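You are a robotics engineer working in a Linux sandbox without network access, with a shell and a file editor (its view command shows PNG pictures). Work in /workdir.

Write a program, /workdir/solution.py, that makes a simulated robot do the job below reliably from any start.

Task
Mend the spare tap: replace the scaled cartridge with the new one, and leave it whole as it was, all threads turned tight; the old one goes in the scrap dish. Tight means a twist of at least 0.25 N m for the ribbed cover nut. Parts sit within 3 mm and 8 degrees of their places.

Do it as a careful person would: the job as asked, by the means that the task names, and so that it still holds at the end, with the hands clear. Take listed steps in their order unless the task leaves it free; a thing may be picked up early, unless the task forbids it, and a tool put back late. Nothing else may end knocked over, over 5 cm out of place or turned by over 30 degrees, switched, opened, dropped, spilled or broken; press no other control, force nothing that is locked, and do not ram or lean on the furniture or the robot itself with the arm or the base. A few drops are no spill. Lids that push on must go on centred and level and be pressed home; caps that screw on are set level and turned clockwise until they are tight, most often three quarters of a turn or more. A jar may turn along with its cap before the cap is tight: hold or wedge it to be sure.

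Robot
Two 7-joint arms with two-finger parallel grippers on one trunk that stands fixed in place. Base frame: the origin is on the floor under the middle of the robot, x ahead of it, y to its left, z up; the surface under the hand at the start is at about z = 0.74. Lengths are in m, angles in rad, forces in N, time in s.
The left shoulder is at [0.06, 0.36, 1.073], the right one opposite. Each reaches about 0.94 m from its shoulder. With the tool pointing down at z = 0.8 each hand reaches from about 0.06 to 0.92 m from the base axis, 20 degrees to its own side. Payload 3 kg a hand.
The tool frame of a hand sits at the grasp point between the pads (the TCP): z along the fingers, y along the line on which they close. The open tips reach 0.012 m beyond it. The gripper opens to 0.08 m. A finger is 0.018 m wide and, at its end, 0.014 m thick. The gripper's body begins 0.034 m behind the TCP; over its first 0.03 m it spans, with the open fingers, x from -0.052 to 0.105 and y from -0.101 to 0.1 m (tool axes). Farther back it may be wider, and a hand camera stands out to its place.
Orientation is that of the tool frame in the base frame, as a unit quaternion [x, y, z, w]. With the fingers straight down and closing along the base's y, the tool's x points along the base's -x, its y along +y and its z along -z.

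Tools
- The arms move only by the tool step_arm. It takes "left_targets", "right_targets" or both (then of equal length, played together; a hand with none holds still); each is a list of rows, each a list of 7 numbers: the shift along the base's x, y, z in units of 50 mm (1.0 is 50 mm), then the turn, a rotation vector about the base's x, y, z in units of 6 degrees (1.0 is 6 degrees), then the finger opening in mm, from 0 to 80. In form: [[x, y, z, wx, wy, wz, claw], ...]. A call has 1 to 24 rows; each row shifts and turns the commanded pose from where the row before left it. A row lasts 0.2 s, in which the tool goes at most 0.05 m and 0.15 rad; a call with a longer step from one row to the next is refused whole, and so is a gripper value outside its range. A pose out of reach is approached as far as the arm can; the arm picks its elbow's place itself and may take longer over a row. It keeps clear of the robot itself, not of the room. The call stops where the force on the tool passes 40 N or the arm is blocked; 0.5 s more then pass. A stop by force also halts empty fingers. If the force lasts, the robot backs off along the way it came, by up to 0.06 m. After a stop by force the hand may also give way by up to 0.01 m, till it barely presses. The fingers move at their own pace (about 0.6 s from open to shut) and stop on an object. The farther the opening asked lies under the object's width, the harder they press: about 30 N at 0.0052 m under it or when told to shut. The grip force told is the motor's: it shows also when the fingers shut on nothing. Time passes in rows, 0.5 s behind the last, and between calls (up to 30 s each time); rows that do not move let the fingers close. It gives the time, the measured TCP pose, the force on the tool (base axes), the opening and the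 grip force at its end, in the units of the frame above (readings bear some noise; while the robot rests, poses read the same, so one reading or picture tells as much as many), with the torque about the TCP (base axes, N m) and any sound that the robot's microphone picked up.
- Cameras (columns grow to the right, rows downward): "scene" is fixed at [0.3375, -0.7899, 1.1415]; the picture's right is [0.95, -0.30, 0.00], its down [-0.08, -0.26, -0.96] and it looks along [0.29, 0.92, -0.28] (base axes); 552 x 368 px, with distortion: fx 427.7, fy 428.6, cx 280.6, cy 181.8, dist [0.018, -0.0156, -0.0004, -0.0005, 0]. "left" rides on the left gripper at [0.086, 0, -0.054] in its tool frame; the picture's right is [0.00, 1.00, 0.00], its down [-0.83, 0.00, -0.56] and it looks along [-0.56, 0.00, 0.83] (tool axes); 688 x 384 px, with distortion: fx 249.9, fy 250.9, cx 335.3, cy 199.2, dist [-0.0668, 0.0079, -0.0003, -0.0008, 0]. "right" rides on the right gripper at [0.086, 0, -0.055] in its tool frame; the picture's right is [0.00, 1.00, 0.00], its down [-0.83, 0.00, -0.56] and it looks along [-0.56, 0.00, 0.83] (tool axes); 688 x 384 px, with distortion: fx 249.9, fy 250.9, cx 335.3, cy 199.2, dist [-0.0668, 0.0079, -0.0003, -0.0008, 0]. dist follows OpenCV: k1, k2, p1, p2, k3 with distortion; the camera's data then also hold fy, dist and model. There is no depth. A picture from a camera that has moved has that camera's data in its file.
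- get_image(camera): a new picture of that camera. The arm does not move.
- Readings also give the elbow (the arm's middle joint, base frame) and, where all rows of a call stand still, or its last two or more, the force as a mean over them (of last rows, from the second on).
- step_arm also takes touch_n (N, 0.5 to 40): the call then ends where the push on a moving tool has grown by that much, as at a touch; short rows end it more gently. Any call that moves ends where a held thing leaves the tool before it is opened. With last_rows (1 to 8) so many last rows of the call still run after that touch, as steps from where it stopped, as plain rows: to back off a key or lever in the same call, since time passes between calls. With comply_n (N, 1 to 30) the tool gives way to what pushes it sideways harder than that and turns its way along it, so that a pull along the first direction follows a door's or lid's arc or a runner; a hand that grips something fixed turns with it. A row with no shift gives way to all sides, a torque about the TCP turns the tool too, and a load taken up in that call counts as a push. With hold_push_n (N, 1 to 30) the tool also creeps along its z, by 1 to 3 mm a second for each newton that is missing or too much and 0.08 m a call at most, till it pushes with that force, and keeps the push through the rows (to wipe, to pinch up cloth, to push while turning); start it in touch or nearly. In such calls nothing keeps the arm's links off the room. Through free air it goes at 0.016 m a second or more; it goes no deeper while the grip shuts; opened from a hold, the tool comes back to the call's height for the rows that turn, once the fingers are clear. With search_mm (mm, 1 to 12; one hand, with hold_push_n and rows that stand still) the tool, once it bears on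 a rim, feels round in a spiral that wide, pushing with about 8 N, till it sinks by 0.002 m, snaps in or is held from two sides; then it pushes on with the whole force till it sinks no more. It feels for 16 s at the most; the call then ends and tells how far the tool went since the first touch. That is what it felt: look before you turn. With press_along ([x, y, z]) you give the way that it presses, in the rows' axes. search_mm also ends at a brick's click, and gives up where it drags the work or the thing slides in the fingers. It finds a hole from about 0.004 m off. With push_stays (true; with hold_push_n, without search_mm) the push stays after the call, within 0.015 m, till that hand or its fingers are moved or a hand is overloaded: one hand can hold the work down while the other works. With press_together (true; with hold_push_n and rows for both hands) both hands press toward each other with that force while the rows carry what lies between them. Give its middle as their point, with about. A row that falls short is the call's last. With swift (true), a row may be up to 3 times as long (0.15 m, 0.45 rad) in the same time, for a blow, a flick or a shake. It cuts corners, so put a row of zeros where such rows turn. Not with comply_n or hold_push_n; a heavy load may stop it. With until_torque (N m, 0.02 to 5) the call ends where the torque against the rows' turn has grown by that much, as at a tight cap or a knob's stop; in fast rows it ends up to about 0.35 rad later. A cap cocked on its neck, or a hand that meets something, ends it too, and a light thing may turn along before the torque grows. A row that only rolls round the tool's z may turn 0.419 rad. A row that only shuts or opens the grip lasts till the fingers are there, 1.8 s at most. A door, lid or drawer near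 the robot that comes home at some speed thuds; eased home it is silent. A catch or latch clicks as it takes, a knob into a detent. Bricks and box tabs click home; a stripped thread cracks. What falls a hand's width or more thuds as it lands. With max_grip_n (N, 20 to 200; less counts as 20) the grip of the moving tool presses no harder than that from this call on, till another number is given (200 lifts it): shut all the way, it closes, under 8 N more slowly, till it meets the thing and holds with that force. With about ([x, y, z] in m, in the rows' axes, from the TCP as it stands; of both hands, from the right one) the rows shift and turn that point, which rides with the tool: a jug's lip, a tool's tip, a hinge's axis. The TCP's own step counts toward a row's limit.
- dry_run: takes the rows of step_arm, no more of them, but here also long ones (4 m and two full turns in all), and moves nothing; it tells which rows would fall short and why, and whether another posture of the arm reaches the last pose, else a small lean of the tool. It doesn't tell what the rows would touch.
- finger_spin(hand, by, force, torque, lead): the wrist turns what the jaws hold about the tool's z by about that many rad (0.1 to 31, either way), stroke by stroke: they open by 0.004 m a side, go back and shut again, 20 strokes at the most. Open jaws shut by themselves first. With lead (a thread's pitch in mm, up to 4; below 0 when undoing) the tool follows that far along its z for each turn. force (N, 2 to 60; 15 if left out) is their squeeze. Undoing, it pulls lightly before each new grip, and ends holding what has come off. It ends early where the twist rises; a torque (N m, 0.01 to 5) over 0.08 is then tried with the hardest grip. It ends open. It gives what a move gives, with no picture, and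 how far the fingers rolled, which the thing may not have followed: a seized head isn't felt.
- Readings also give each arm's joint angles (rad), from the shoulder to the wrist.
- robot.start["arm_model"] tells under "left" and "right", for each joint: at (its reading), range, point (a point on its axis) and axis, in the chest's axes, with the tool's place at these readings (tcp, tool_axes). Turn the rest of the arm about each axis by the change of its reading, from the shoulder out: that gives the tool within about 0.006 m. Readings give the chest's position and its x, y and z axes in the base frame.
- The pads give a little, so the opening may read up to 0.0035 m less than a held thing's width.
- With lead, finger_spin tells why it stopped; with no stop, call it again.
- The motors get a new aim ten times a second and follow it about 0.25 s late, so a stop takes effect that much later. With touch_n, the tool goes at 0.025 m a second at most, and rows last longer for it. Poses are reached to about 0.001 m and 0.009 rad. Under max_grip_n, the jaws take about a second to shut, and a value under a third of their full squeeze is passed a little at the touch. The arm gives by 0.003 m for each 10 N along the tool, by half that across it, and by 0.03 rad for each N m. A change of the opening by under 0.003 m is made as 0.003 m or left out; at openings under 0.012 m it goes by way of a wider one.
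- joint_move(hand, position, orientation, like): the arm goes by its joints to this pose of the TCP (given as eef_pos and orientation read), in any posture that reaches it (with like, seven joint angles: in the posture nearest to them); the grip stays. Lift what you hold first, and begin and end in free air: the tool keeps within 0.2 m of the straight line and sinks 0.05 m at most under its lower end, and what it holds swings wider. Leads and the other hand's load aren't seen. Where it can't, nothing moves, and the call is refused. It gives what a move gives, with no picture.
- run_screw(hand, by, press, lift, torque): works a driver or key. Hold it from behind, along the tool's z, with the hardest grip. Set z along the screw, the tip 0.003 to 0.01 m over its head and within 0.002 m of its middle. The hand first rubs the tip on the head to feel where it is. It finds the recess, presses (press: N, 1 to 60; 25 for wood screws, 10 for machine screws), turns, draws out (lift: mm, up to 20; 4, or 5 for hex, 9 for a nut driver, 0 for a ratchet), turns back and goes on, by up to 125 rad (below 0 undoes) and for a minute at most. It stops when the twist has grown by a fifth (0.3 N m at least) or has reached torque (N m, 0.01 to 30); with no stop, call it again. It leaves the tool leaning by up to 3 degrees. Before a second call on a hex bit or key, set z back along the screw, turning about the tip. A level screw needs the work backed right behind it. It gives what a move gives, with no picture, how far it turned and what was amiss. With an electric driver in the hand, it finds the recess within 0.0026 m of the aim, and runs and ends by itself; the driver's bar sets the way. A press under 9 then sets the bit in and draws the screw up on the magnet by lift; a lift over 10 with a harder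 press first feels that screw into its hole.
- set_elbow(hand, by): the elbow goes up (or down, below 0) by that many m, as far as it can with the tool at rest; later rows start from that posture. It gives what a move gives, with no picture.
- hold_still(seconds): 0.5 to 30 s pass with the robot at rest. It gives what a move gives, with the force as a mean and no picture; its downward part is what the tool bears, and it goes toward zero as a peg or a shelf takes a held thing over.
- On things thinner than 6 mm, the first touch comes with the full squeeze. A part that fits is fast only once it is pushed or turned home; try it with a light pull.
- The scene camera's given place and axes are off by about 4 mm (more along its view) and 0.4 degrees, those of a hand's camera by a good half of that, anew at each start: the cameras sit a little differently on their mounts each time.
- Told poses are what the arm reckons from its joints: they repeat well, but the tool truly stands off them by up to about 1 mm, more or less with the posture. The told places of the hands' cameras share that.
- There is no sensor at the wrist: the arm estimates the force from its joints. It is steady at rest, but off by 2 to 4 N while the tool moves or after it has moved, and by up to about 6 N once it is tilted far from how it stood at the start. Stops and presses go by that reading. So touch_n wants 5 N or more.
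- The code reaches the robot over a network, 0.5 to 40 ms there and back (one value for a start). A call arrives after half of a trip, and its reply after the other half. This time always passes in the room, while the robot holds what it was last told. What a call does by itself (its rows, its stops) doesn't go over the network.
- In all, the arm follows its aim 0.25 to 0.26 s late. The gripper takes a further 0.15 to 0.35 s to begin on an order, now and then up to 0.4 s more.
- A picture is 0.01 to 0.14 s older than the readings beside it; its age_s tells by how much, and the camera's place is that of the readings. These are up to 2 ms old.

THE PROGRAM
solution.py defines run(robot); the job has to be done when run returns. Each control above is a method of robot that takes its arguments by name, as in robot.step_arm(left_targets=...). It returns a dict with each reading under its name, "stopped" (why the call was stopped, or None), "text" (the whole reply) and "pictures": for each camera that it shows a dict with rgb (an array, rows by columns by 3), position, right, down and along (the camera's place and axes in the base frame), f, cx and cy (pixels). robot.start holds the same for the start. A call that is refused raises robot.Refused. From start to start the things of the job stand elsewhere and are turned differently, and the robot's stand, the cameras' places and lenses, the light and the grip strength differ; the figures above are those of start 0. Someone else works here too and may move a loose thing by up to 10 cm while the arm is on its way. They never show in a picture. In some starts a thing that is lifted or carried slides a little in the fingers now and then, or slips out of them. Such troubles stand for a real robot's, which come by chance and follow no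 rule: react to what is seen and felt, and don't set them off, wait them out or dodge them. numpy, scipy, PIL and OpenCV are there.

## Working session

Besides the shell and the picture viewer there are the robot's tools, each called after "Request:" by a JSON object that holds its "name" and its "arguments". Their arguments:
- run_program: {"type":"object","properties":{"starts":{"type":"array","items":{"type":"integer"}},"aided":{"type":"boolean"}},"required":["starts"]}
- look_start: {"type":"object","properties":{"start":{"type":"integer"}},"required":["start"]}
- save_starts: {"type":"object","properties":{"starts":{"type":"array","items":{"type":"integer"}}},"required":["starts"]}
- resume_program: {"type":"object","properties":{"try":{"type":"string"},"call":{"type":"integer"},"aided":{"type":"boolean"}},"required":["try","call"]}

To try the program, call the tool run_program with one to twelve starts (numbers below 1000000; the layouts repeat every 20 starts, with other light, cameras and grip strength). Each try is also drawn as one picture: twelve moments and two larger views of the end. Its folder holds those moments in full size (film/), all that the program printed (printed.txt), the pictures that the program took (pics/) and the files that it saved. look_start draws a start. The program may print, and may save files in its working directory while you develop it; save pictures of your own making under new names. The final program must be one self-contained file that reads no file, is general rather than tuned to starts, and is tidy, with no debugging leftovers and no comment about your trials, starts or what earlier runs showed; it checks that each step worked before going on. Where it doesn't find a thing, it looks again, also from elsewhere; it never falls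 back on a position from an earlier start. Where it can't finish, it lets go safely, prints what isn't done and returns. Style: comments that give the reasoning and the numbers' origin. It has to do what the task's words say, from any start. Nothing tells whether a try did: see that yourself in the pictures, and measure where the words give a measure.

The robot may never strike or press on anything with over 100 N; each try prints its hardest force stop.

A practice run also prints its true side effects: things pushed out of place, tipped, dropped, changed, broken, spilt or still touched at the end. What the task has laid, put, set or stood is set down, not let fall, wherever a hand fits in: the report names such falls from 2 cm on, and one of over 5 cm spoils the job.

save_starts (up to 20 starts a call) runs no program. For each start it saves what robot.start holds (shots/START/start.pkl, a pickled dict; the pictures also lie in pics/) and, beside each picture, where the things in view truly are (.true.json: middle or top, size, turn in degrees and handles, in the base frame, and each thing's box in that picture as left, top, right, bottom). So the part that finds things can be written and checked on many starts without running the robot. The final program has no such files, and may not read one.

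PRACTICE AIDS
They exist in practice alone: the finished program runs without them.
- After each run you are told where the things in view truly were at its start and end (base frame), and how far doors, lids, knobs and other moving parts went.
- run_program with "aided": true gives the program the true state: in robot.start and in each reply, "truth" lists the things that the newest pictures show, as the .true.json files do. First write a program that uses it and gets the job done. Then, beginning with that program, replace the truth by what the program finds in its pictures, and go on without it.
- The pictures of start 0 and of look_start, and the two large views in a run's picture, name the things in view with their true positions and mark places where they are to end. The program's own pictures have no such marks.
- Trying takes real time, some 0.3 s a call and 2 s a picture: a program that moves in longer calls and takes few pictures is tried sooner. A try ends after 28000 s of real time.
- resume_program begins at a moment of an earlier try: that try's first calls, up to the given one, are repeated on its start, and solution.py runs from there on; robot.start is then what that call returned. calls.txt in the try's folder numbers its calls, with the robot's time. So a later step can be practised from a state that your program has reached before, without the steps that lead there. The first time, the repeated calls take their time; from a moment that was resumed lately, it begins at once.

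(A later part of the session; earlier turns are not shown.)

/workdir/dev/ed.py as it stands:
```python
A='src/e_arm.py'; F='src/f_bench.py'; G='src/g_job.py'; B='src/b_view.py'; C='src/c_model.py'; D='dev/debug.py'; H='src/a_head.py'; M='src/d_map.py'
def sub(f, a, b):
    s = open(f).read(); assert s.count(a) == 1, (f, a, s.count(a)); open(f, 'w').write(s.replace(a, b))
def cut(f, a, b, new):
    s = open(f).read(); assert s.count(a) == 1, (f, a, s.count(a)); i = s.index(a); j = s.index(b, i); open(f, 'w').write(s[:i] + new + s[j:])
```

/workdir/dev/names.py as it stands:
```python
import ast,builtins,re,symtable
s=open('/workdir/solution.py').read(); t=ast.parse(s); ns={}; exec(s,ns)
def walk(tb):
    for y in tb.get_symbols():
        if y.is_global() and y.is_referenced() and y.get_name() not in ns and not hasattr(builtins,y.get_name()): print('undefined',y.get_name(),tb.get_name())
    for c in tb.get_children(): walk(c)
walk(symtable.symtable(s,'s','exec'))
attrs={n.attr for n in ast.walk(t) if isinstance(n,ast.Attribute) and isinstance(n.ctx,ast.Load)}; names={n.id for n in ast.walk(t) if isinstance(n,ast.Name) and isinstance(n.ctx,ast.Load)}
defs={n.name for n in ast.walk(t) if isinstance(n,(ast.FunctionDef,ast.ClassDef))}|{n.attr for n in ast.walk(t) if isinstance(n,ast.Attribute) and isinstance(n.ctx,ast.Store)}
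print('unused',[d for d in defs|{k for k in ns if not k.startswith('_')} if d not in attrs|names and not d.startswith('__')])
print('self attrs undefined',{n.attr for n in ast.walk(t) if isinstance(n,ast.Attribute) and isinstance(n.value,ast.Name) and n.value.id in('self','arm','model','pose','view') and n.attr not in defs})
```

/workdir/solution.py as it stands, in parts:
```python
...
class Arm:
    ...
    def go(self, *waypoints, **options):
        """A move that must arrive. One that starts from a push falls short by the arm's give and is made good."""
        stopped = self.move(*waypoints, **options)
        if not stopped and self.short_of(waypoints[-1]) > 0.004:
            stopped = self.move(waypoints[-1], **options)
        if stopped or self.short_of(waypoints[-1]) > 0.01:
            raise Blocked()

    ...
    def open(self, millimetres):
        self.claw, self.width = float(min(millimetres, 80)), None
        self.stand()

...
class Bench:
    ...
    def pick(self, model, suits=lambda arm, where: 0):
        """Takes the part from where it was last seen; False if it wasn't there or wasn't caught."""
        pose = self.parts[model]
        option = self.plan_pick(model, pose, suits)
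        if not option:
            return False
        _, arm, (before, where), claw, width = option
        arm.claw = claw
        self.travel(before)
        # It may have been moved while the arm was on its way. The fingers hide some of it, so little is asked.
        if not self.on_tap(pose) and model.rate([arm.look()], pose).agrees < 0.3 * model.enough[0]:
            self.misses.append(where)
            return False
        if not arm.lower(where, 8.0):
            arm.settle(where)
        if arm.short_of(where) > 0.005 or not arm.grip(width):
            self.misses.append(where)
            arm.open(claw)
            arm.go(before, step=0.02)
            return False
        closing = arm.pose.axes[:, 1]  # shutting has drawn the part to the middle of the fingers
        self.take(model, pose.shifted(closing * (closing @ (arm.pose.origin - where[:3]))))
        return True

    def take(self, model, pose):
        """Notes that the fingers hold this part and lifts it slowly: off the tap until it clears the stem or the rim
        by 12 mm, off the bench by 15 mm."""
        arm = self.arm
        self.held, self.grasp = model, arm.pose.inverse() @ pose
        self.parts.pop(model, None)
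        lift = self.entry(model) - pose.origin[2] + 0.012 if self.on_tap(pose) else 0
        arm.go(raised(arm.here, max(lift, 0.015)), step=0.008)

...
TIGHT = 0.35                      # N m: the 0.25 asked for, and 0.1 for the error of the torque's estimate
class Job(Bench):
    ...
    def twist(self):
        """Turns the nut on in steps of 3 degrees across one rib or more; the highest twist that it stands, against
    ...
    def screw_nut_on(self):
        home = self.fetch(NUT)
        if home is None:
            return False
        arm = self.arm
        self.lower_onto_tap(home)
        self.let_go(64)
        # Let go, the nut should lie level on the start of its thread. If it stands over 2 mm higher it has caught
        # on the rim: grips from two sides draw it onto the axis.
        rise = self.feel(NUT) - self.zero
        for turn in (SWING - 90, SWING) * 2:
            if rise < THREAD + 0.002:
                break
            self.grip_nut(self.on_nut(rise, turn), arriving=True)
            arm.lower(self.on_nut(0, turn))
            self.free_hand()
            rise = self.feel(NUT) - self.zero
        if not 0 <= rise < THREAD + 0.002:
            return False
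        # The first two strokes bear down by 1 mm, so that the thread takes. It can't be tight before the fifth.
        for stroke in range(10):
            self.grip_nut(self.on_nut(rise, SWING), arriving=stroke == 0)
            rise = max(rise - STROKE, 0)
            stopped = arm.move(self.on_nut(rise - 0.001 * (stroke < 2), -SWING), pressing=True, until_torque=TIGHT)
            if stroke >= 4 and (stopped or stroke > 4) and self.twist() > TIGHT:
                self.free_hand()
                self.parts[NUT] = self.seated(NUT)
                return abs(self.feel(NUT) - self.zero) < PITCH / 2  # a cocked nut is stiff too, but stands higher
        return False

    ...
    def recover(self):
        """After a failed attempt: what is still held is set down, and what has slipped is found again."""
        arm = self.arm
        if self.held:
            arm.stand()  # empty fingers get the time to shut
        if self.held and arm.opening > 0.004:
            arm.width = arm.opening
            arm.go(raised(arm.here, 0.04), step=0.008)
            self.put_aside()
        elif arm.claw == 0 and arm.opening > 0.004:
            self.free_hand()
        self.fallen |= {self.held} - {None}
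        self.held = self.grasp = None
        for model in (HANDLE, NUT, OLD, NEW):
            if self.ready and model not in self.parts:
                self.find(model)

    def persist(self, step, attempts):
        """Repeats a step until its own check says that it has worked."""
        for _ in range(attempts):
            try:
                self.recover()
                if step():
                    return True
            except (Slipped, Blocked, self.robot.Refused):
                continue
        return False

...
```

```bash
cd /workdir && cat > /tmp/e.py <<'E'
exec(open('dev/ed.py').read())
sub(G, """        self.fallen |= {self.held} - {None}
        self.held = self.grasp = None
""", """        if self.held:
            print(f'The {self.held.name} has slipped from the fingers.')
            self.fallen.add(self.held)
        self.held = self.grasp = None
""")
sub(G, """            except (Slipped, Blocked, self.robot.Refused):
                continue
""", """            except Slipped:
                continue
            except (Blocked, self.robot.Refused):
                print('The hand did not get where it was sent.')
""")
sub(G, """            if stroke >= 4 and (stopped or stroke > 4) and self.twist() > TIGHT:
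""", """            if stroke >= 4 and (stopped or stroke > 4) and (twist := self.twist()) > TIGHT:
                print(f'The cover nut stands a twist of {twist:.2f} N m.')
""")
sub(F, """            self.misses.append(where)
            return False
        if not arm.lower""", """            return self.missed(model, where)
        if not arm.lower""")
sub(F, """            self.misses.append(where)
            arm.open(claw)
            arm.go(before, step=0.02)
            return False
""", """            arm.open(claw)
            arm.go(before, step=0.02)
            return self.missed(model, where)
""")
sub(F, """    def take(self, model, pose):
""", """    def missed(self, model, where):
        print(f'The {model.name} could not be taken where it had been seen.')
        self.misses.append(where)
        return False

    def take(self, model, pose):
""")
E
python3 /tmp/e.py && ./mk.sh clean && python3 dev/names.py; awk 'length>120' solution.py | head -3; python3 --version; cat src/b_view.py
```

```text
1615 solution.py
unused ['run']
self attrs undefined set()
Python 3.13.15


# ---------------------------------------------------------------- pictures

COLOURS = ('wood', 'blue', 'red', 'pale', 'chrome', 'dull', 'hole', 'brass', 'brown', 'beige')


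class Camera:
    """What is learnt about a hand camera: how it sits on its mount (shift, turn), and how it shows the wood."""

    def __init__(self):
        self.mount = np.zeros(6)
        self.wood = None


def wood_colour(chroma):
    """The commonest yellowish-brown in a picture of the bench: less blue than green, more red than green."""
    colours = chroma[::4, ::4].reshape(-1, 3)
    wood = np.median(colours[(colours[:, 1] < -0.25) & (colours[:, 0] > 0) & (colours[:, 0] < 0.7)], 0)
    for _ in range(5):
        wood = np.median(colours[np.hypot(*(colours - wood)[:, :2].T) < 0.12], 0)
    return wood


class View:
    """A hand camera's picture. Colours are a = log(red / green), b = log(blue / green) and the log of the
    brightness, each less that of the wood: shadows, exposure and colour cast then drop out of a and b."""

    def __init__(self, picture, camera, hand, opening):
        self.picture, self.camera = picture, camera
        # The blur and the offset of 4 grey levels keep the grain of dark pixels from passing for colour.
        log = np.log(cv2.GaussianBlur(picture['rgb'].astype(np.float32), (0, 0), 0.6) + 4)
        chroma = np.dstack([log[..., 0] - log[..., 1], log[..., 2] - log[..., 1], log.mean(2)])
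        if camera.wood is None:
            camera.wood = wood_colour(chroma)
        self.a, self.b, self.light = np.moveaxis(chroma - camera.wood, 2, 0)
        # The gripper shows in the last rows and where its fingers are (their outline, 1.5 mm too large).
        self.clear = np.ones(self.a.shape, np.uint8)
        self.clear[-10:] = 0
        for side in (-1, 1):
            corners = [(x, side * (opening / 2 + y), z) for x in (-0.0105, 0.0105)
                       for y, z in ((0, 0.013), (0.016, 0.013), (0, -0.012), (0.006, -0.03), (0.04, -0.036))]
            cv2.fillConvexPoly(self.clear, cv2.convexHull(self.project(hand @ corners)[0].astype(np.int32)), 0)

    def evidence(self):
        """For each of COLOURS: +1 where the picture shows it, -1 where it speaks against it.

        The ramps lie between the materials' own (a, b): wood (0, 0), the new cartridge's blue (-0.3, 0.7), the
        dish's red (0.7, 0.2), chrome and white (-0.15, 0.35), brass (0.05, -0.2 to -0.5), the scaled cartridge's
        brown body (0.15, 0) and beige collar (-0.05, 0.15). The inside of the nut is 1.4 darker than the wood.
        """
        a, b = self.a, self.b
        wood = (1 - ramp(abs(b), 0.10, 0.24)) * (1 - ramp(abs(a), 0.10, 0.25))
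        blue, red = ramp(b - a, 0.65, 1.15), ramp(a, 0.28, 0.55)
        pale = ramp(b, 0.08, 0.28) * (1 - blue) * (1 - red)
        # A pale patch over 6 cm across is wider than any part: a leaflet, the floor or another table.
        size = int(0.06 * self.picture['f'] / max(self.place()[0][2] - TABLE, 0.1)) | 1
        wide = cv2.morphologyEx(np.maximum(pale, blue), cv2.MORPH_OPEN, np.ones((size, size), np.uint8))
        dark = ramp(-self.light, 1.3, 1.9)
        brass = ramp(-a - b, 0.03, 0.15)
        brown = ramp(a + 0.5 * b, 0.02, 0.10) * (1 - red) * (1 - ramp(b, 0.15, 0.3))
        beige = ramp(b - a, 0.06, 0.2) * (1 - ramp(b - a, 0.42, 0.6)) * (1 - red) * (1 - brass)
        metal = np.minimum(2 * pale - 1, 1 - wide)
        # Brown is close to shaded wood, so it counts for less either way.
        layers = dict(wood=2 * wood - 1, blue=blue - wood - 0.3 * red, red=red - wood, pale=2 * pale - 1,
                      chrome=metal, dull=metal * (1 - dark), hole=1 - 2 * pale * (1 - dark),
                      brass=2 * brass - 1, beige=np.minimum(2 * beige - 1, 1 - wide),
                      brown=0.7 * brown - 0.2 - 0.8 * np.maximum(red, pale))
        return np.array([layers[name] * self.clear for name in COLOURS], np.float32)

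    def shows(self, colour):
        return self.evidence[COLOURS.index(colour)]

    def without(self, points, bench):
        """This view with all that is known blanked, so that it no longer counts as a part: the things at these
        points (1 cm apart at most, so discs of 6 mm join up) and all past the bench's edge (a tree of its cells)."""
        p, (origin, axes) = self.picture, self.place()
        rows, columns = self.a.shape
        pixels = np.float32(np.mgrid[2:columns:4, 2:rows:4].T)
        lens = np.array([[p['f'], 0, p['cx']], [0, p['fy'], p['cy']], [0, 0, 1]])
        slopes = cv2.undistortPoints(pixels.reshape(-1, 1, 2), lens, np.array(p['dist'], float))[:, 0]
        rays = slopes @ axes[:2] + axes[2]
        ground = origin + rays * (origin[2] - TABLE) / np.maximum(-rays[:, 2:], 1e-3)
        on_bench = np.isfinite(bench.query(ground, distance_upper_bound=CELL)[0])
        unexplained = cv2.resize(np.float32(on_bench).reshape(pixels.shape[:2]), (columns, rows))
        pixels, inside = self.project(points)
        radii = 0.006 * p['f'] / np.linalg.norm(points - origin, axis=1)
        for (u, v), radius in zip(pixels[inside], radii[inside]):
            cv2.circle(unexplained, (int(u), int(v)), int(radius) + 1, 0, -1)
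        view = copy.copy(self)
        view.evidence = np.minimum(self.evidence, unexplained)
        return view

    def place(self, mount=None):
        """The camera's position and axes, corrected for its mount."""
        mount = self.camera.mount if mount is None else mount
        p = self.picture
        axes = np.array([p['right'], p['down'], p['along']])
        return np.array(p['position']) + mount[:3] @ axes, Rotation.from_rotvec(mount[3:]).as_matrix() @ axes

    def project(self, points, mount=None):
        """Pixels of base-frame points (OpenCV's lens model), and which of them fall inside the picture."""
        p = self.picture
        origin, axes = self.place(mount)
        local = (points - origin) @ axes.T
        depth = np.maximum(local[..., 2], 1e-3)
        x, y = local[..., 0] / depth, local[..., 1] / depth
        k1, k2, p1, p2, k3 = p['dist']
        r2 = np.minimum(x * x + y * y, 5.0)  # beyond the picture's corners the polynomial means nothing
        gain = 1 + r2 * (k1 + r2 * (k2 + r2 * k3))
        u = p['cx'] + p['f'] * (x * gain + 2 * p1 * x * y + p2 * (r2 + 2 * x * x))
        v = p['cy'] + p['fy'] * (y * gain + 2 * p2 * x * y + p1 * (r2 + 2 * y * y))
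        rows, columns = self.a.shape
        inside = (r2 < 5.0) & (u >= 0) & (v >= 0) & (u < columns - 1) & (v < rows - 1)
        return np.stack([u, v], -1), inside

    def sample(self, image, points):
        """Values of an image at a 2-d array of points, and whether the camera sees them past the fingers."""
        pixels, inside = self.project(points)
        pixels = np.where(inside[..., None], pixels, -5).astype(np.float32)
        seen = cv2.remap(self.clear, pixels, None, cv2.INTER_NEAREST) > 0
        return cv2.remap(image, pixels, None, cv2.INTER_LINEAR), seen


def dot_pairs(view, centre, reach, count=1):
    """The handle's dots, the only sharp marks on all that chrome: red and blue side by side on grey, in the level
    plane through centre. Gives [(strength, red, blue)]."""
    step = 0.001 if reach > 0.06 else 0.0004  # about a pixel, from overhead and from close by
    grid = level_grid(centre, reach, step)
    colour, seen = view.sample(np.dstack([view.a, view.b]), grid)

    def blur(image, size):
        return cv2.GaussianBlur(image, (0, 0), size / step)

    def shifted(image, offset):
        shift = np.float32([[1, 0, -offset[1] / step], [0, 1, -offset[0] / step]])
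        return cv2.warpAffine(image, shift, image.shape[::-1])

    # Only spots under 1 cm across count, which leaves out the mirror images of the dish and the housings.
    a, b = blur(colour[..., 0], 0.0008), blur(colour[..., 1], 0.0008)
    disc = cv2.getStructuringElement(cv2.MORPH_ELLIPSE, (int(0.010 / step) | 1,) * 2)
    red = cv2.morphologyEx(a + 0.4 * b, cv2.MORPH_TOPHAT, disc) * seen
    blue = cv2.morphologyEx(b + 0.2 * a, cv2.MORPH_TOPHAT, disc) * seen
    grey = blur(((b > 0.15) & (b < 0.8) & (a < 0.05)).astype(np.float32), 0.008)
    offsets = [flat(angle) * DOT_GAP / 2 for angle in range(0, 360, 15)]
    scores = np.array([np.minimum(shifted(red - blue, o), shifted(blue - red, -o)) for o in offsets])
    best = scores.max(0) * ramp(grey, 0.3, 0.6)
    pairs = []
    for _ in range(count):
        cell = np.unravel_index(best.argmax(), best.shape)
        if best[cell] < 0.06:  # no more than the grain gives
            break
        dots = []
        for image, sign in ((red, 1), (blue, -1)):
            dot = grid[cell] + sign * offsets[scores[:, cell[0], cell[1]].argmax()]
            for _ in range(3):  # the centre of the spot's peak, within just under half the gap
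                near = np.linalg.norm(grid - dot, axis=2) < 0.0037
                weight = np.maximum(image[near] - 0.4 * image[near].max(), 1e-9)
                dot = weight @ grid[near] / weight.sum()
            dots.append(dot)
        pairs.append((float(best[cell]), *dots))
        best[np.linalg.norm(grid - grid[cell], axis=2) < 0.015] = 0
    return pairs


def sightings(views, near):
    """The pixels of the two dots in each view that shows them within 2 cm of this point."""
    found = [(view, dot_pairs(view, near, 0.02)) for view in views]
    return [(view, view.project(np.array(pairs[0][1:]))[0]) for view, pairs in found if pairs]


def solve_dots(seen, near, camera=None):
    """The dots' middle, the lever's heading and the misfit (pixels). With camera, its mount is solved for as well.

    A dot is good to half a pixel, and the mount is off by about 2.5 mm and 0.005 rad. The dots' height is known to
    0.5 mm on the tap, which fixes the scale; elsewhere it is left nearly free.
    """
    _, red, blue = dot_pairs(seen[0][0], near, 0.02)[0]

    def misfit(x):
        half = flat(x[3] - 90) * DOT_GAP / 2
        mount = x[4:] if camera else None
        off = [(view.project(np.array([x[:3] + half, x[:3] - half]), mount)[0] - pixels).ravel() / 0.5
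               for view, pixels in seen]
        height = [(x[2] - near[2]) / (0.0005 if camera else 0.01)]
        return np.concatenate(off + [height, x[4:7] / 0.0025, x[7:] / 0.005])

    extra = 6 if camera else 0
    start = np.r_[(red + blue) / 2, heading(red - blue) + 90, np.zeros(extra)]
    result = least_squares(misfit, start, loss='soft_l1', x_scale=np.r_[[1e-3] * 3, 1, [2e-3] * extra])
    if camera:
        camera.mount = result.x[4:]
    return result.x[:3], result.x[3], float(np.median(abs(result.fun[:4 * len(seen)]))) * 0.5
```

Request:
{"name": "run_program", "arguments": {"starts": [210,211,212,213,214,215,216,217,218,219]}}

```text
start 210: the program ran to its end; ended at 678 s after 420 calls; force stops 0; side effects: none; picture: runs/044_start210/film.png
truly, at the start (base frame, m): new cartridge middle [0.381, 0.062, 0.774], turned -88.0 degrees; ribbed cover nut middle [0.518, 0.024, 0.852], turned -90.0 degrees; tap handle middle [0.479, 0.024, 0.892], turned -90.0 degrees; scrap dish top [0.467, -0.12, 0.744], turned 73.0 degrees; filter housing middle [0.553, 0.319, 0.8], turned 90.0 degrees; filter housing middle [0.503, 0.409, 0.8], turned 90.0 degrees; swan-neck spout middle [0.35, 0.386, 0.833], turned -90.0 degrees; filter housing middle [0.623, 0.409, 0.8], turned 90.0 degrees; leaflet middle [0.723, 0.042, 0.873], turned -89.0 degrees; scrap dish middle [0.467, -0.12, 0.751], turned -107.0 degrees
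truly, at the end (base frame, m): ribbed cover nut middle [0.518, 0.024, 0.852], turned -101.0 degrees; tap handle middle [0.479, 0.023, 0.892], turned -89.0 degrees; scaled cartridge middle [0.467, -0.119, 0.778], turned -165.0 degrees; scrap dish top [0.467, -0.12, 0.744], turned 73.0 degrees; swan-neck spout middle [0.35, 0.386, 0.833], turned -90.0 degrees; inlet elbow middle [0.386, 0.436, 0.769], turned -90.0 degrees; filter housing middle [0.503, 0.409, 0.8], turned 90.0 degrees; vent stopper middle [0.378, 0.484, 0.764], turned -90.0 degrees; flow knob middle [0.378, 0.579, 0.75], turned 90.0 degrees; fitting stand middle [0.378, 0.434, 0.752], turned -90.0 degrees; red tea towel middle [0.528, -0.564, 0.763], its own corners [[0.494, -0.48, 0.741], [0.435, -0.569, 0.742], [0.495, -0.685, 0.754], [0.663, -0.484, 0.741]], 19% lying open; filter housing middle [0.553, 0.319, 0.8], turned 90.0 degrees; filter housing middle [0.623, 0.409, 0.8], turned 90.0 degrees; sealing ring middle [0.378, 0.716, 0.758], turned 90.0 degrees
The cover nut stands a twist of 0.82 N m.
The tap is mended.

start 211: the program ran to its end; ended at 672 s after 425 calls; force stops 0; side effects: none; picture: runs/044_start211/film.png
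truly, at the start (base frame, m): new cartridge middle [0.661, 0.044, 0.774], turned -160.0 degrees; ribbed cover nut middle [0.618, 0.124, 0.852], turned -90.0 degrees; tap handle middle [0.579, 0.124, 0.892], turned -90.0 degrees; scrap dish top [0.519, 0.021, 0.744], turned 55.0 degrees; filter housing middle [0.653, 0.419, 0.8], turned 90.0 degrees; swan-neck spout middle [0.45, 0.486, 0.833], turned -90.0 degrees; filter housing middle [0.603, 0.509, 0.8], turned 90.0 degrees; filter housing middle [0.723, 0.509, 0.8], turned 90.0 degrees; leaflet middle [0.833, 0.221, 0.873], turned -86.0 degrees; scrap dish middle [0.519, 0.021, 0.751], turned -125.0 degrees
truly, at the end (base frame, m): ribbed cover nut middle [0.618, 0.124, 0.852], turned -9.0 degrees; tap handle middle [0.579, 0.124, 0.892], turned -90.0 degrees; scaled cartridge middle [0.52, 0.022, 0.778], turned -6.0 degrees; scrap dish top [0.519, 0.021, 0.744], turned 55.0 degrees; swan-neck spout middle [0.45, 0.486, 0.833], turned -90.0 degrees; inlet elbow middle [0.486, 0.536, 0.769], turned -90.0 degrees; vent stopper middle [0.478, 0.584, 0.764], turned -90.0 degrees; filter housing middle [0.603, 0.509, 0.8], turned 90.0 degrees; fitting stand middle [0.478, 0.534, 0.752], turned -90.0 degrees
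The cover nut has slipped from the fingers.
The cover nut stands a twist of 0.72 N m.
The tap is mended.

start 212: the program ran to its end; ended at 693 s after 442 calls; force stops 0; side effects: none; picture: runs/044_start212/film.png
truly, at the start (base frame, m): new cartridge middle [0.576, 0.117, 0.774], turned 125.0 degrees; ribbed cover nut middle [0.518, -0.076, 0.852], turned -90.0 degrees; tap handle middle [0.479, -0.076, 0.892], turned -90.0 degrees; scrap dish top [0.418, 0.053, 0.744], turned -91.0 degrees; filter housing middle [0.553, 0.219, 0.8], turned 90.0 degrees; filter housing middle [0.503, 0.309, 0.8], turned 90.0 degrees; filter housing middle [0.623, 0.309, 0.8], turned 90.0 degrees; swan-neck spout middle [0.35, 0.286, 0.833], turned -90.0 degrees; inlet elbow middle [0.386, 0.336, 0.769], turned -90.0 degrees; vent stopper middle [0.378, 0.384, 0.764], turned -90.0 degrees; fitting stand middle [0.378, 0.334, 0.752], turned -90.0 degrees; scrap dish middle [0.418, 0.053, 0.751], turned 89.0 degrees
truly, at the end (base frame, m): ribbed cover nut middle [0.518, -0.076, 0.852], turned -8.0 degrees; tap handle middle [0.479, -0.077, 0.892], turned -89.0 degrees; scaled cartridge middle [0.414, 0.054, 0.778], turned -86.0 degrees; scrap dish top [0.418, 0.053, 0.744], turned -91.0 degrees; swan-neck spout middle [0.35, 0.286, 0.833], turned -90.0 degrees; vent stopper middle [0.378, 0.384, 0.764], turned -90.0 degrees; flow knob middle [0.378, 0.479, 0.75], turned 90.0 degrees; sealing ring middle [0.378, 0.616, 0.758], turned 90.0 degrees; inlet elbow middle [0.386, 0.336, 0.769], turned -90.0 degrees; filter housing middle [0.503, 0.309, 0.8], turned 90.0 degrees; fitting stand middle [0.378, 0.334, 0.752], turned -90.0 degrees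; sealing ring middle [0.378, 0.704, 0.758], turned 90.0 degrees
The cover nut stands a twist of 0.78 N m.
The tap is mended.

start 213: the program ran to its end; ended at 665 s after 432 calls; force stops 0; side effects: none; picture: runs/044_start213/film.png
truly, at the start (base frame, m): new cartridge middle [0.534, 0.207, 0.774], turned 178.0 degrees; ribbed cover nut middle [0.468, 0.024, 0.852], turned -90.0 degrees; tap handle middle [0.429, 0.024, 0.892], turned -90.0 degrees; scrap dish top [0.391, -0.122, 0.744], turned 56.0 degrees; filter housing middle [0.503, 0.319, 0.8], turned 90.0 degrees; filter housing middle [0.573, 0.409, 0.8], turned 90.0 degrees; filter housing middle [0.453, 0.409, 0.8], turned 90.0 degrees; swan-neck spout middle [0.3, 0.386, 0.833], turned -90.0 degrees; leaflet middle [0.747, 0.116, 0.873], turned -81.0 degrees; inlet elbow middle [0.336, 0.436, 0.769], turned -90.0 degrees
truly, at the end (base frame, m): ribbed cover nut middle [0.468, 0.024, 0.852], turned 152.0 degrees; tap handle middle [0.429, 0.023, 0.892], turned -89.0 degrees; scaled cartridge middle [0.39, -0.119, 0.778], turned -146.0 degrees; scrap dish top [0.391, -0.122, 0.744], turned 56.0 degrees; swan-neck spout middle [0.3, 0.386, 0.833], turned -90.0 degrees; filter housing middle [0.453, 0.409, 0.8], turned 90.0 degrees; inlet elbow middle [0.336, 0.436, 0.769], turned -90.0 degrees; fitting stand middle [0.328, 0.434, 0.752], turned -90.0 degrees; red tea towel middle [0.478, -0.564, 0.763], its own corners [[0.444, -0.48, 0.741], [0.386, -0.569, 0.742], [0.445, -0.685, 0.754], [0.613, -0.484, 0.741]], 19% lying open; filter housing middle [0.503, 0.319, 0.8], turned 90.0 degrees; filter housing middle [0.573, 0.409, 0.8], turned 90.0 degrees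; sealing ring middle [0.328, 0.716, 0.758], turned 90.0 degrees
The cover nut stands a twist of 0.56 N m.
The tap is mended.

start 214: the program ran to its end; ended at 732 s after 493 calls; force stops 0; side effects: none; picture: runs/044_start214/film.png
truly, at the start (base frame, m): new cartridge middle [0.334, -0.126, 0.774], turned 129.0 degrees; ribbed cover nut middle [0.518, -0.126, 0.852], turned -90.0 degrees; tap handle middle [0.479, -0.126, 0.892], turned -90.0 degrees; scrap dish top [0.398, -0.237, 0.744], turned 101.0 degrees; filter housing middle [0.553, 0.169, 0.8], turned 90.0 degrees; leaflet middle [0.798, -0.046, 0.873], turned -81.0 degrees; filter housing middle [0.623, 0.259, 0.8], turned 90.0 degrees; filter housing middle [0.503, 0.259, 0.8], turned 90.0 degrees
truly, at the end (base frame, m): ribbed cover nut middle [0.518, -0.126, 0.852], turned -50.0 degrees; tap handle middle [0.479, -0.126, 0.892], turned -89.0 degrees; scaled cartridge middle [0.396, -0.235, 0.778], turned -136.0 degrees; scrap dish top [0.398, -0.237, 0.744], turned 101.0 degrees; sealing ring middle [0.378, 0.566, 0.758], turned 90.0 degrees; swan-neck spout middle [0.35, 0.236, 0.833], turned -90.0 degrees; sealing ring middle [0.378, 0.654, 0.758], turned 90.0 degrees; inlet elbow middle [0.386, 0.286, 0.769], turned -90.0 degrees; ring rest middle [0.378, 0.654, 0.748], turned -90.0 degrees; filter housing middle [0.503, 0.259, 0.8], turned 90.0 degrees
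The cover nut has slipped from the fingers.
The cover nut stands a twist of 0.83 N m.
The tap is mended.

start 215: the program ran to its end; ended at 614 s after 381 calls; force stops 0; side effects: none; picture: runs/044_start215/film.png
truly, at the start (base frame, m): new cartridge middle [0.536, 0.085, 0.774], turned 143.0 degrees; ribbed cover nut middle [0.518, -0.076, 0.852], turned -90.0 degrees; tap handle middle [0.479, -0.076, 0.892], turned -90.0 degrees; scrap dish top [0.397, -0.054, 0.744], turned 13.0 degrees; filter housing middle [0.553, 0.219, 0.8], turned 90.0 degrees; filter housing middle [0.623, 0.309, 0.8], turned 90.0 degrees; leaflet middle [0.683, -0.063, 0.873], turned -92.0 degrees; filter housing middle [0.503, 0.309, 0.8], turned 90.0 degrees
truly, at the end (base frame, m): ribbed cover nut middle [0.518, -0.076, 0.852], turned 127.0 degrees; tap handle middle [0.479, -0.077, 0.892], turned -89.0 degrees; scaled cartridge middle [0.396, -0.054, 0.778], turned -51.0 degrees; scrap dish top [0.397, -0.054, 0.744], turned 13.0 degrees; filter housing middle [0.503, 0.309, 0.8], turned 90.0 degrees; fitting stand middle [0.378, 0.334, 0.752], turned -90.0 degrees
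The cover nut stands a twist of 0.64 N m.
The tap is mended.

start 216: the program ran to its end; ended at 625 s after 396 calls; force stops 0; side effects: none; picture: runs/044_start216/film.png
truly, at the start (base frame, m): new cartridge middle [0.365, 0.194, 0.774], turned 21.0 degrees; ribbed cover nut middle [0.468, 0.024, 0.852], turned -90.0 degrees; tap handle middle [0.429, 0.024, 0.892], turned -90.0 degrees; scrap dish top [0.351, -0.071, 0.744], turned 104.0 degrees; filter housing middle [0.503, 0.319, 0.8], turned 90.0 degrees; filter housing middle [0.573, 0.409, 0.8], turned 90.0 degrees; filter housing middle [0.453, 0.409, 0.8], turned 90.0 degrees; leaflet middle [0.713, 0.067, 0.873], turned -90.0 degrees; swan-neck spout middle [0.3, 0.386, 0.833], turned -90.0 degrees; scrap dish middle [0.351, -0.071, 0.751], turned -76.0 degrees
truly, at the end (base frame, m): ribbed cover nut middle [0.468, 0.024, 0.852], turned -61.0 degrees; tap handle middle [0.428, 0.024, 0.89], turned -91.0 degrees; scaled cartridge middle [0.352, -0.071, 0.778], turned -26.0 degrees; scrap dish top [0.351, -0.071, 0.744], turned 104.0 degrees; swan-neck spout middle [0.3, 0.386, 0.833], turned -90.0 degrees; filter housing middle [0.453, 0.409, 0.8], turned 90.0 degrees; fitting stand middle [0.328, 0.434, 0.752], turned -90.0 degrees; red tea towel middle [0.478, -0.564, 0.763], its own corners [[0.444, -0.48, 0.741], [0.386, -0.569, 0.742], [0.445, -0.685, 0.754], [0.613, -0.484, 0.741]], 19% lying open; filter housing middle [0.503, 0.319, 0.8], turned 90.0 degrees; filter housing middle [0.573, 0.409, 0.8], turned 90.0 degrees
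The cover nut stands a twist of 0.56 N m.
The tap is mended.

start 217: the program ran to its end; ended at 658 s after 400 calls; force stops 0; side effects: none; picture: runs/044_start217/film.png
truly, at the start (base frame, m): new cartridge middle [0.375, -0.062, 0.774], turned -156.0 degrees; ribbed cover nut middle [0.468, -0.126, 0.852], turned -90.0 degrees; tap handle middle [0.429, -0.126, 0.892], turned -90.0 degrees; scrap dish top [0.354, -0.221, 0.744], turned 102.0 degrees; leaflet middle [0.677, -0.028, 0.873], turned -100.0 degrees; scrap dish middle [0.354, -0.221, 0.751], turned -78.0 degrees; filter housing middle [0.503, 0.169, 0.8], turned 90.0 degrees; filter housing middle [0.573, 0.259, 0.8], turned 90.0 degrees; filter housing middle [0.453, 0.259, 0.8], turned 90.0 degrees
truly, at the end (base frame, m): new cartridge middle [0.466, -0.126, 0.859], turned -90.0 degrees; ribbed cover nut middle [0.468, -0.126, 0.852], turned 7.0 degrees; tap handle middle [0.429, -0.126, 0.892], turned -90.0 degrees; scaled cartridge middle [0.354, -0.221, 0.778], turned -140.0 degrees; scrap dish top [0.354, -0.221, 0.744], turned 102.0 degrees; sealing ring middle [0.328, 0.566, 0.758], turned 90.0 degrees; flow knob middle [0.328, 0.429, 0.75], turned 90.0 degrees; swan-neck spout middle [0.3, 0.236, 0.833], turned -90.0 degrees; vent stopper middle [0.328, 0.334, 0.764], turned -90.0 degrees; sealing ring middle [0.328, 0.654, 0.758], turned 90.0 degrees; filter housing middle [0.453, 0.259, 0.8], turned 90.0 degrees; inlet elbow middle [0.336, 0.286, 0.769], turned -90.0 degrees; ring rest middle [0.328, 0.654, 0.748], turned -90.0 degrees
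The cover nut stands a twist of 0.65 N m.
The tap is mended.

start 218: the program ran to its end; ended at 828 s after 551 calls; force stops 0; side effects: none; picture: runs/044_start218/film.png
truly, at the start (base frame, m): new cartridge middle [0.522, 0.207, 0.774], turned 128.0 degrees; ribbed cover nut middle [0.568, 0.024, 0.852], turned -90.0 degrees; tap handle middle [0.529, 0.024, 0.892], turned -90.0 degrees; scrap dish top [0.411, -0.111, 0.744], turned 103.0 degrees; swan-neck spout middle [0.4, 0.386, 0.833], turned -90.0 degrees; filter housing middle [0.603, 0.319, 0.8], turned 90.0 degrees; filter housing middle [0.553, 0.409, 0.8], turned 90.0 degrees; scrap dish middle [0.411, -0.111, 0.751], turned -77.0 degrees
truly, at the end (base frame, m): ribbed cover nut middle [0.568, 0.024, 0.852], turned 91.0 degrees; tap handle middle [0.529, 0.023, 0.892], turned -88.0 degrees; scaled cartridge middle [0.411, -0.112, 0.778], turned -83.0 degrees; scrap dish top [0.411, -0.111, 0.744], turned 103.0 degrees; swan-neck spout middle [0.4, 0.386, 0.833], turned -90.0 degrees; inlet elbow middle [0.436, 0.436, 0.769], turned -90.0 degrees; filter housing middle [0.553, 0.409, 0.8], turned 90.0 degrees; flow knob middle [0.428, 0.579, 0.75], turned 90.0 degrees; fitting stand middle [0.428, 0.434, 0.752], turned -90.0 degrees
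The handle has slipped from the fingers.
The cover nut has slipped from the fingers.
The cover nut stands a twist of 0.81 N m.
The tap is mended.

start 219: the program ran to its end; ended at 616 s after 383 calls; force stops 0; side effects: none; picture: runs/044_start219/film.png
truly, at the start (base frame, m): new cartridge middle [0.592, -0.02, 0.774], turned -127.0 degrees; ribbed cover nut middle [0.468, 0.024, 0.852], turned -90.0 degrees; tap handle middle [0.429, 0.024, 0.892], turned -90.0 degrees; scrap dish top [0.335, -0.074, 0.744], turned 125.0 degrees; filter housing middle [0.503, 0.319, 0.8], turned 90.0 degrees; filter housing middle [0.573, 0.409, 0.8], turned 90.0 degrees; filter housing middle [0.453, 0.409, 0.8], turned 90.0 degrees; leaflet middle [0.762, 0.021, 0.873], turned -94.0 degrees
truly, at the end (base frame, m): new cartridge middle [0.466, 0.024, 0.859], turned -88.0 degrees; ribbed cover nut middle [0.468, 0.024, 0.852], turned -167.0 degrees; tap handle middle [0.429, 0.024, 0.892], turned -90.0 degrees; scaled cartridge middle [0.335, -0.075, 0.778], turned -134.0 degrees; scrap dish top [0.335, -0.074, 0.744], turned 125.0 degrees; swan-neck spout middle [0.3, 0.386, 0.833], turned -90.0 degrees; filter housing middle [0.453, 0.409, 0.8], turned 90.0 degrees; inlet elbow middle [0.336, 0.436, 0.769], turned -90.0 degrees; vent stopper middle [0.328, 0.484, 0.764], turned -90.0 degrees; fitting stand middle [0.328, 0.434, 0.752], turned -90.0 degrees; red tea towel middle [0.478, -0.564, 0.763], its own corners [[0.444, -0.48, 0.741], [0.385, -0.569, 0.742], [0.445, -0.685, 0.754], [0.613, -0.484, 0.741]], 19% lying open; filter housing middle [0.503, 0.319, 0.8], turned 90.0 degrees; filter housing middle [0.573, 0.409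, 0.8], turned 90.0 degrees; sealing ring middle [0.328, 0.716, 0.758], turned 90.0 degrees
The cover nut stands a twist of 0.61 N m.
The tap is mended.
```

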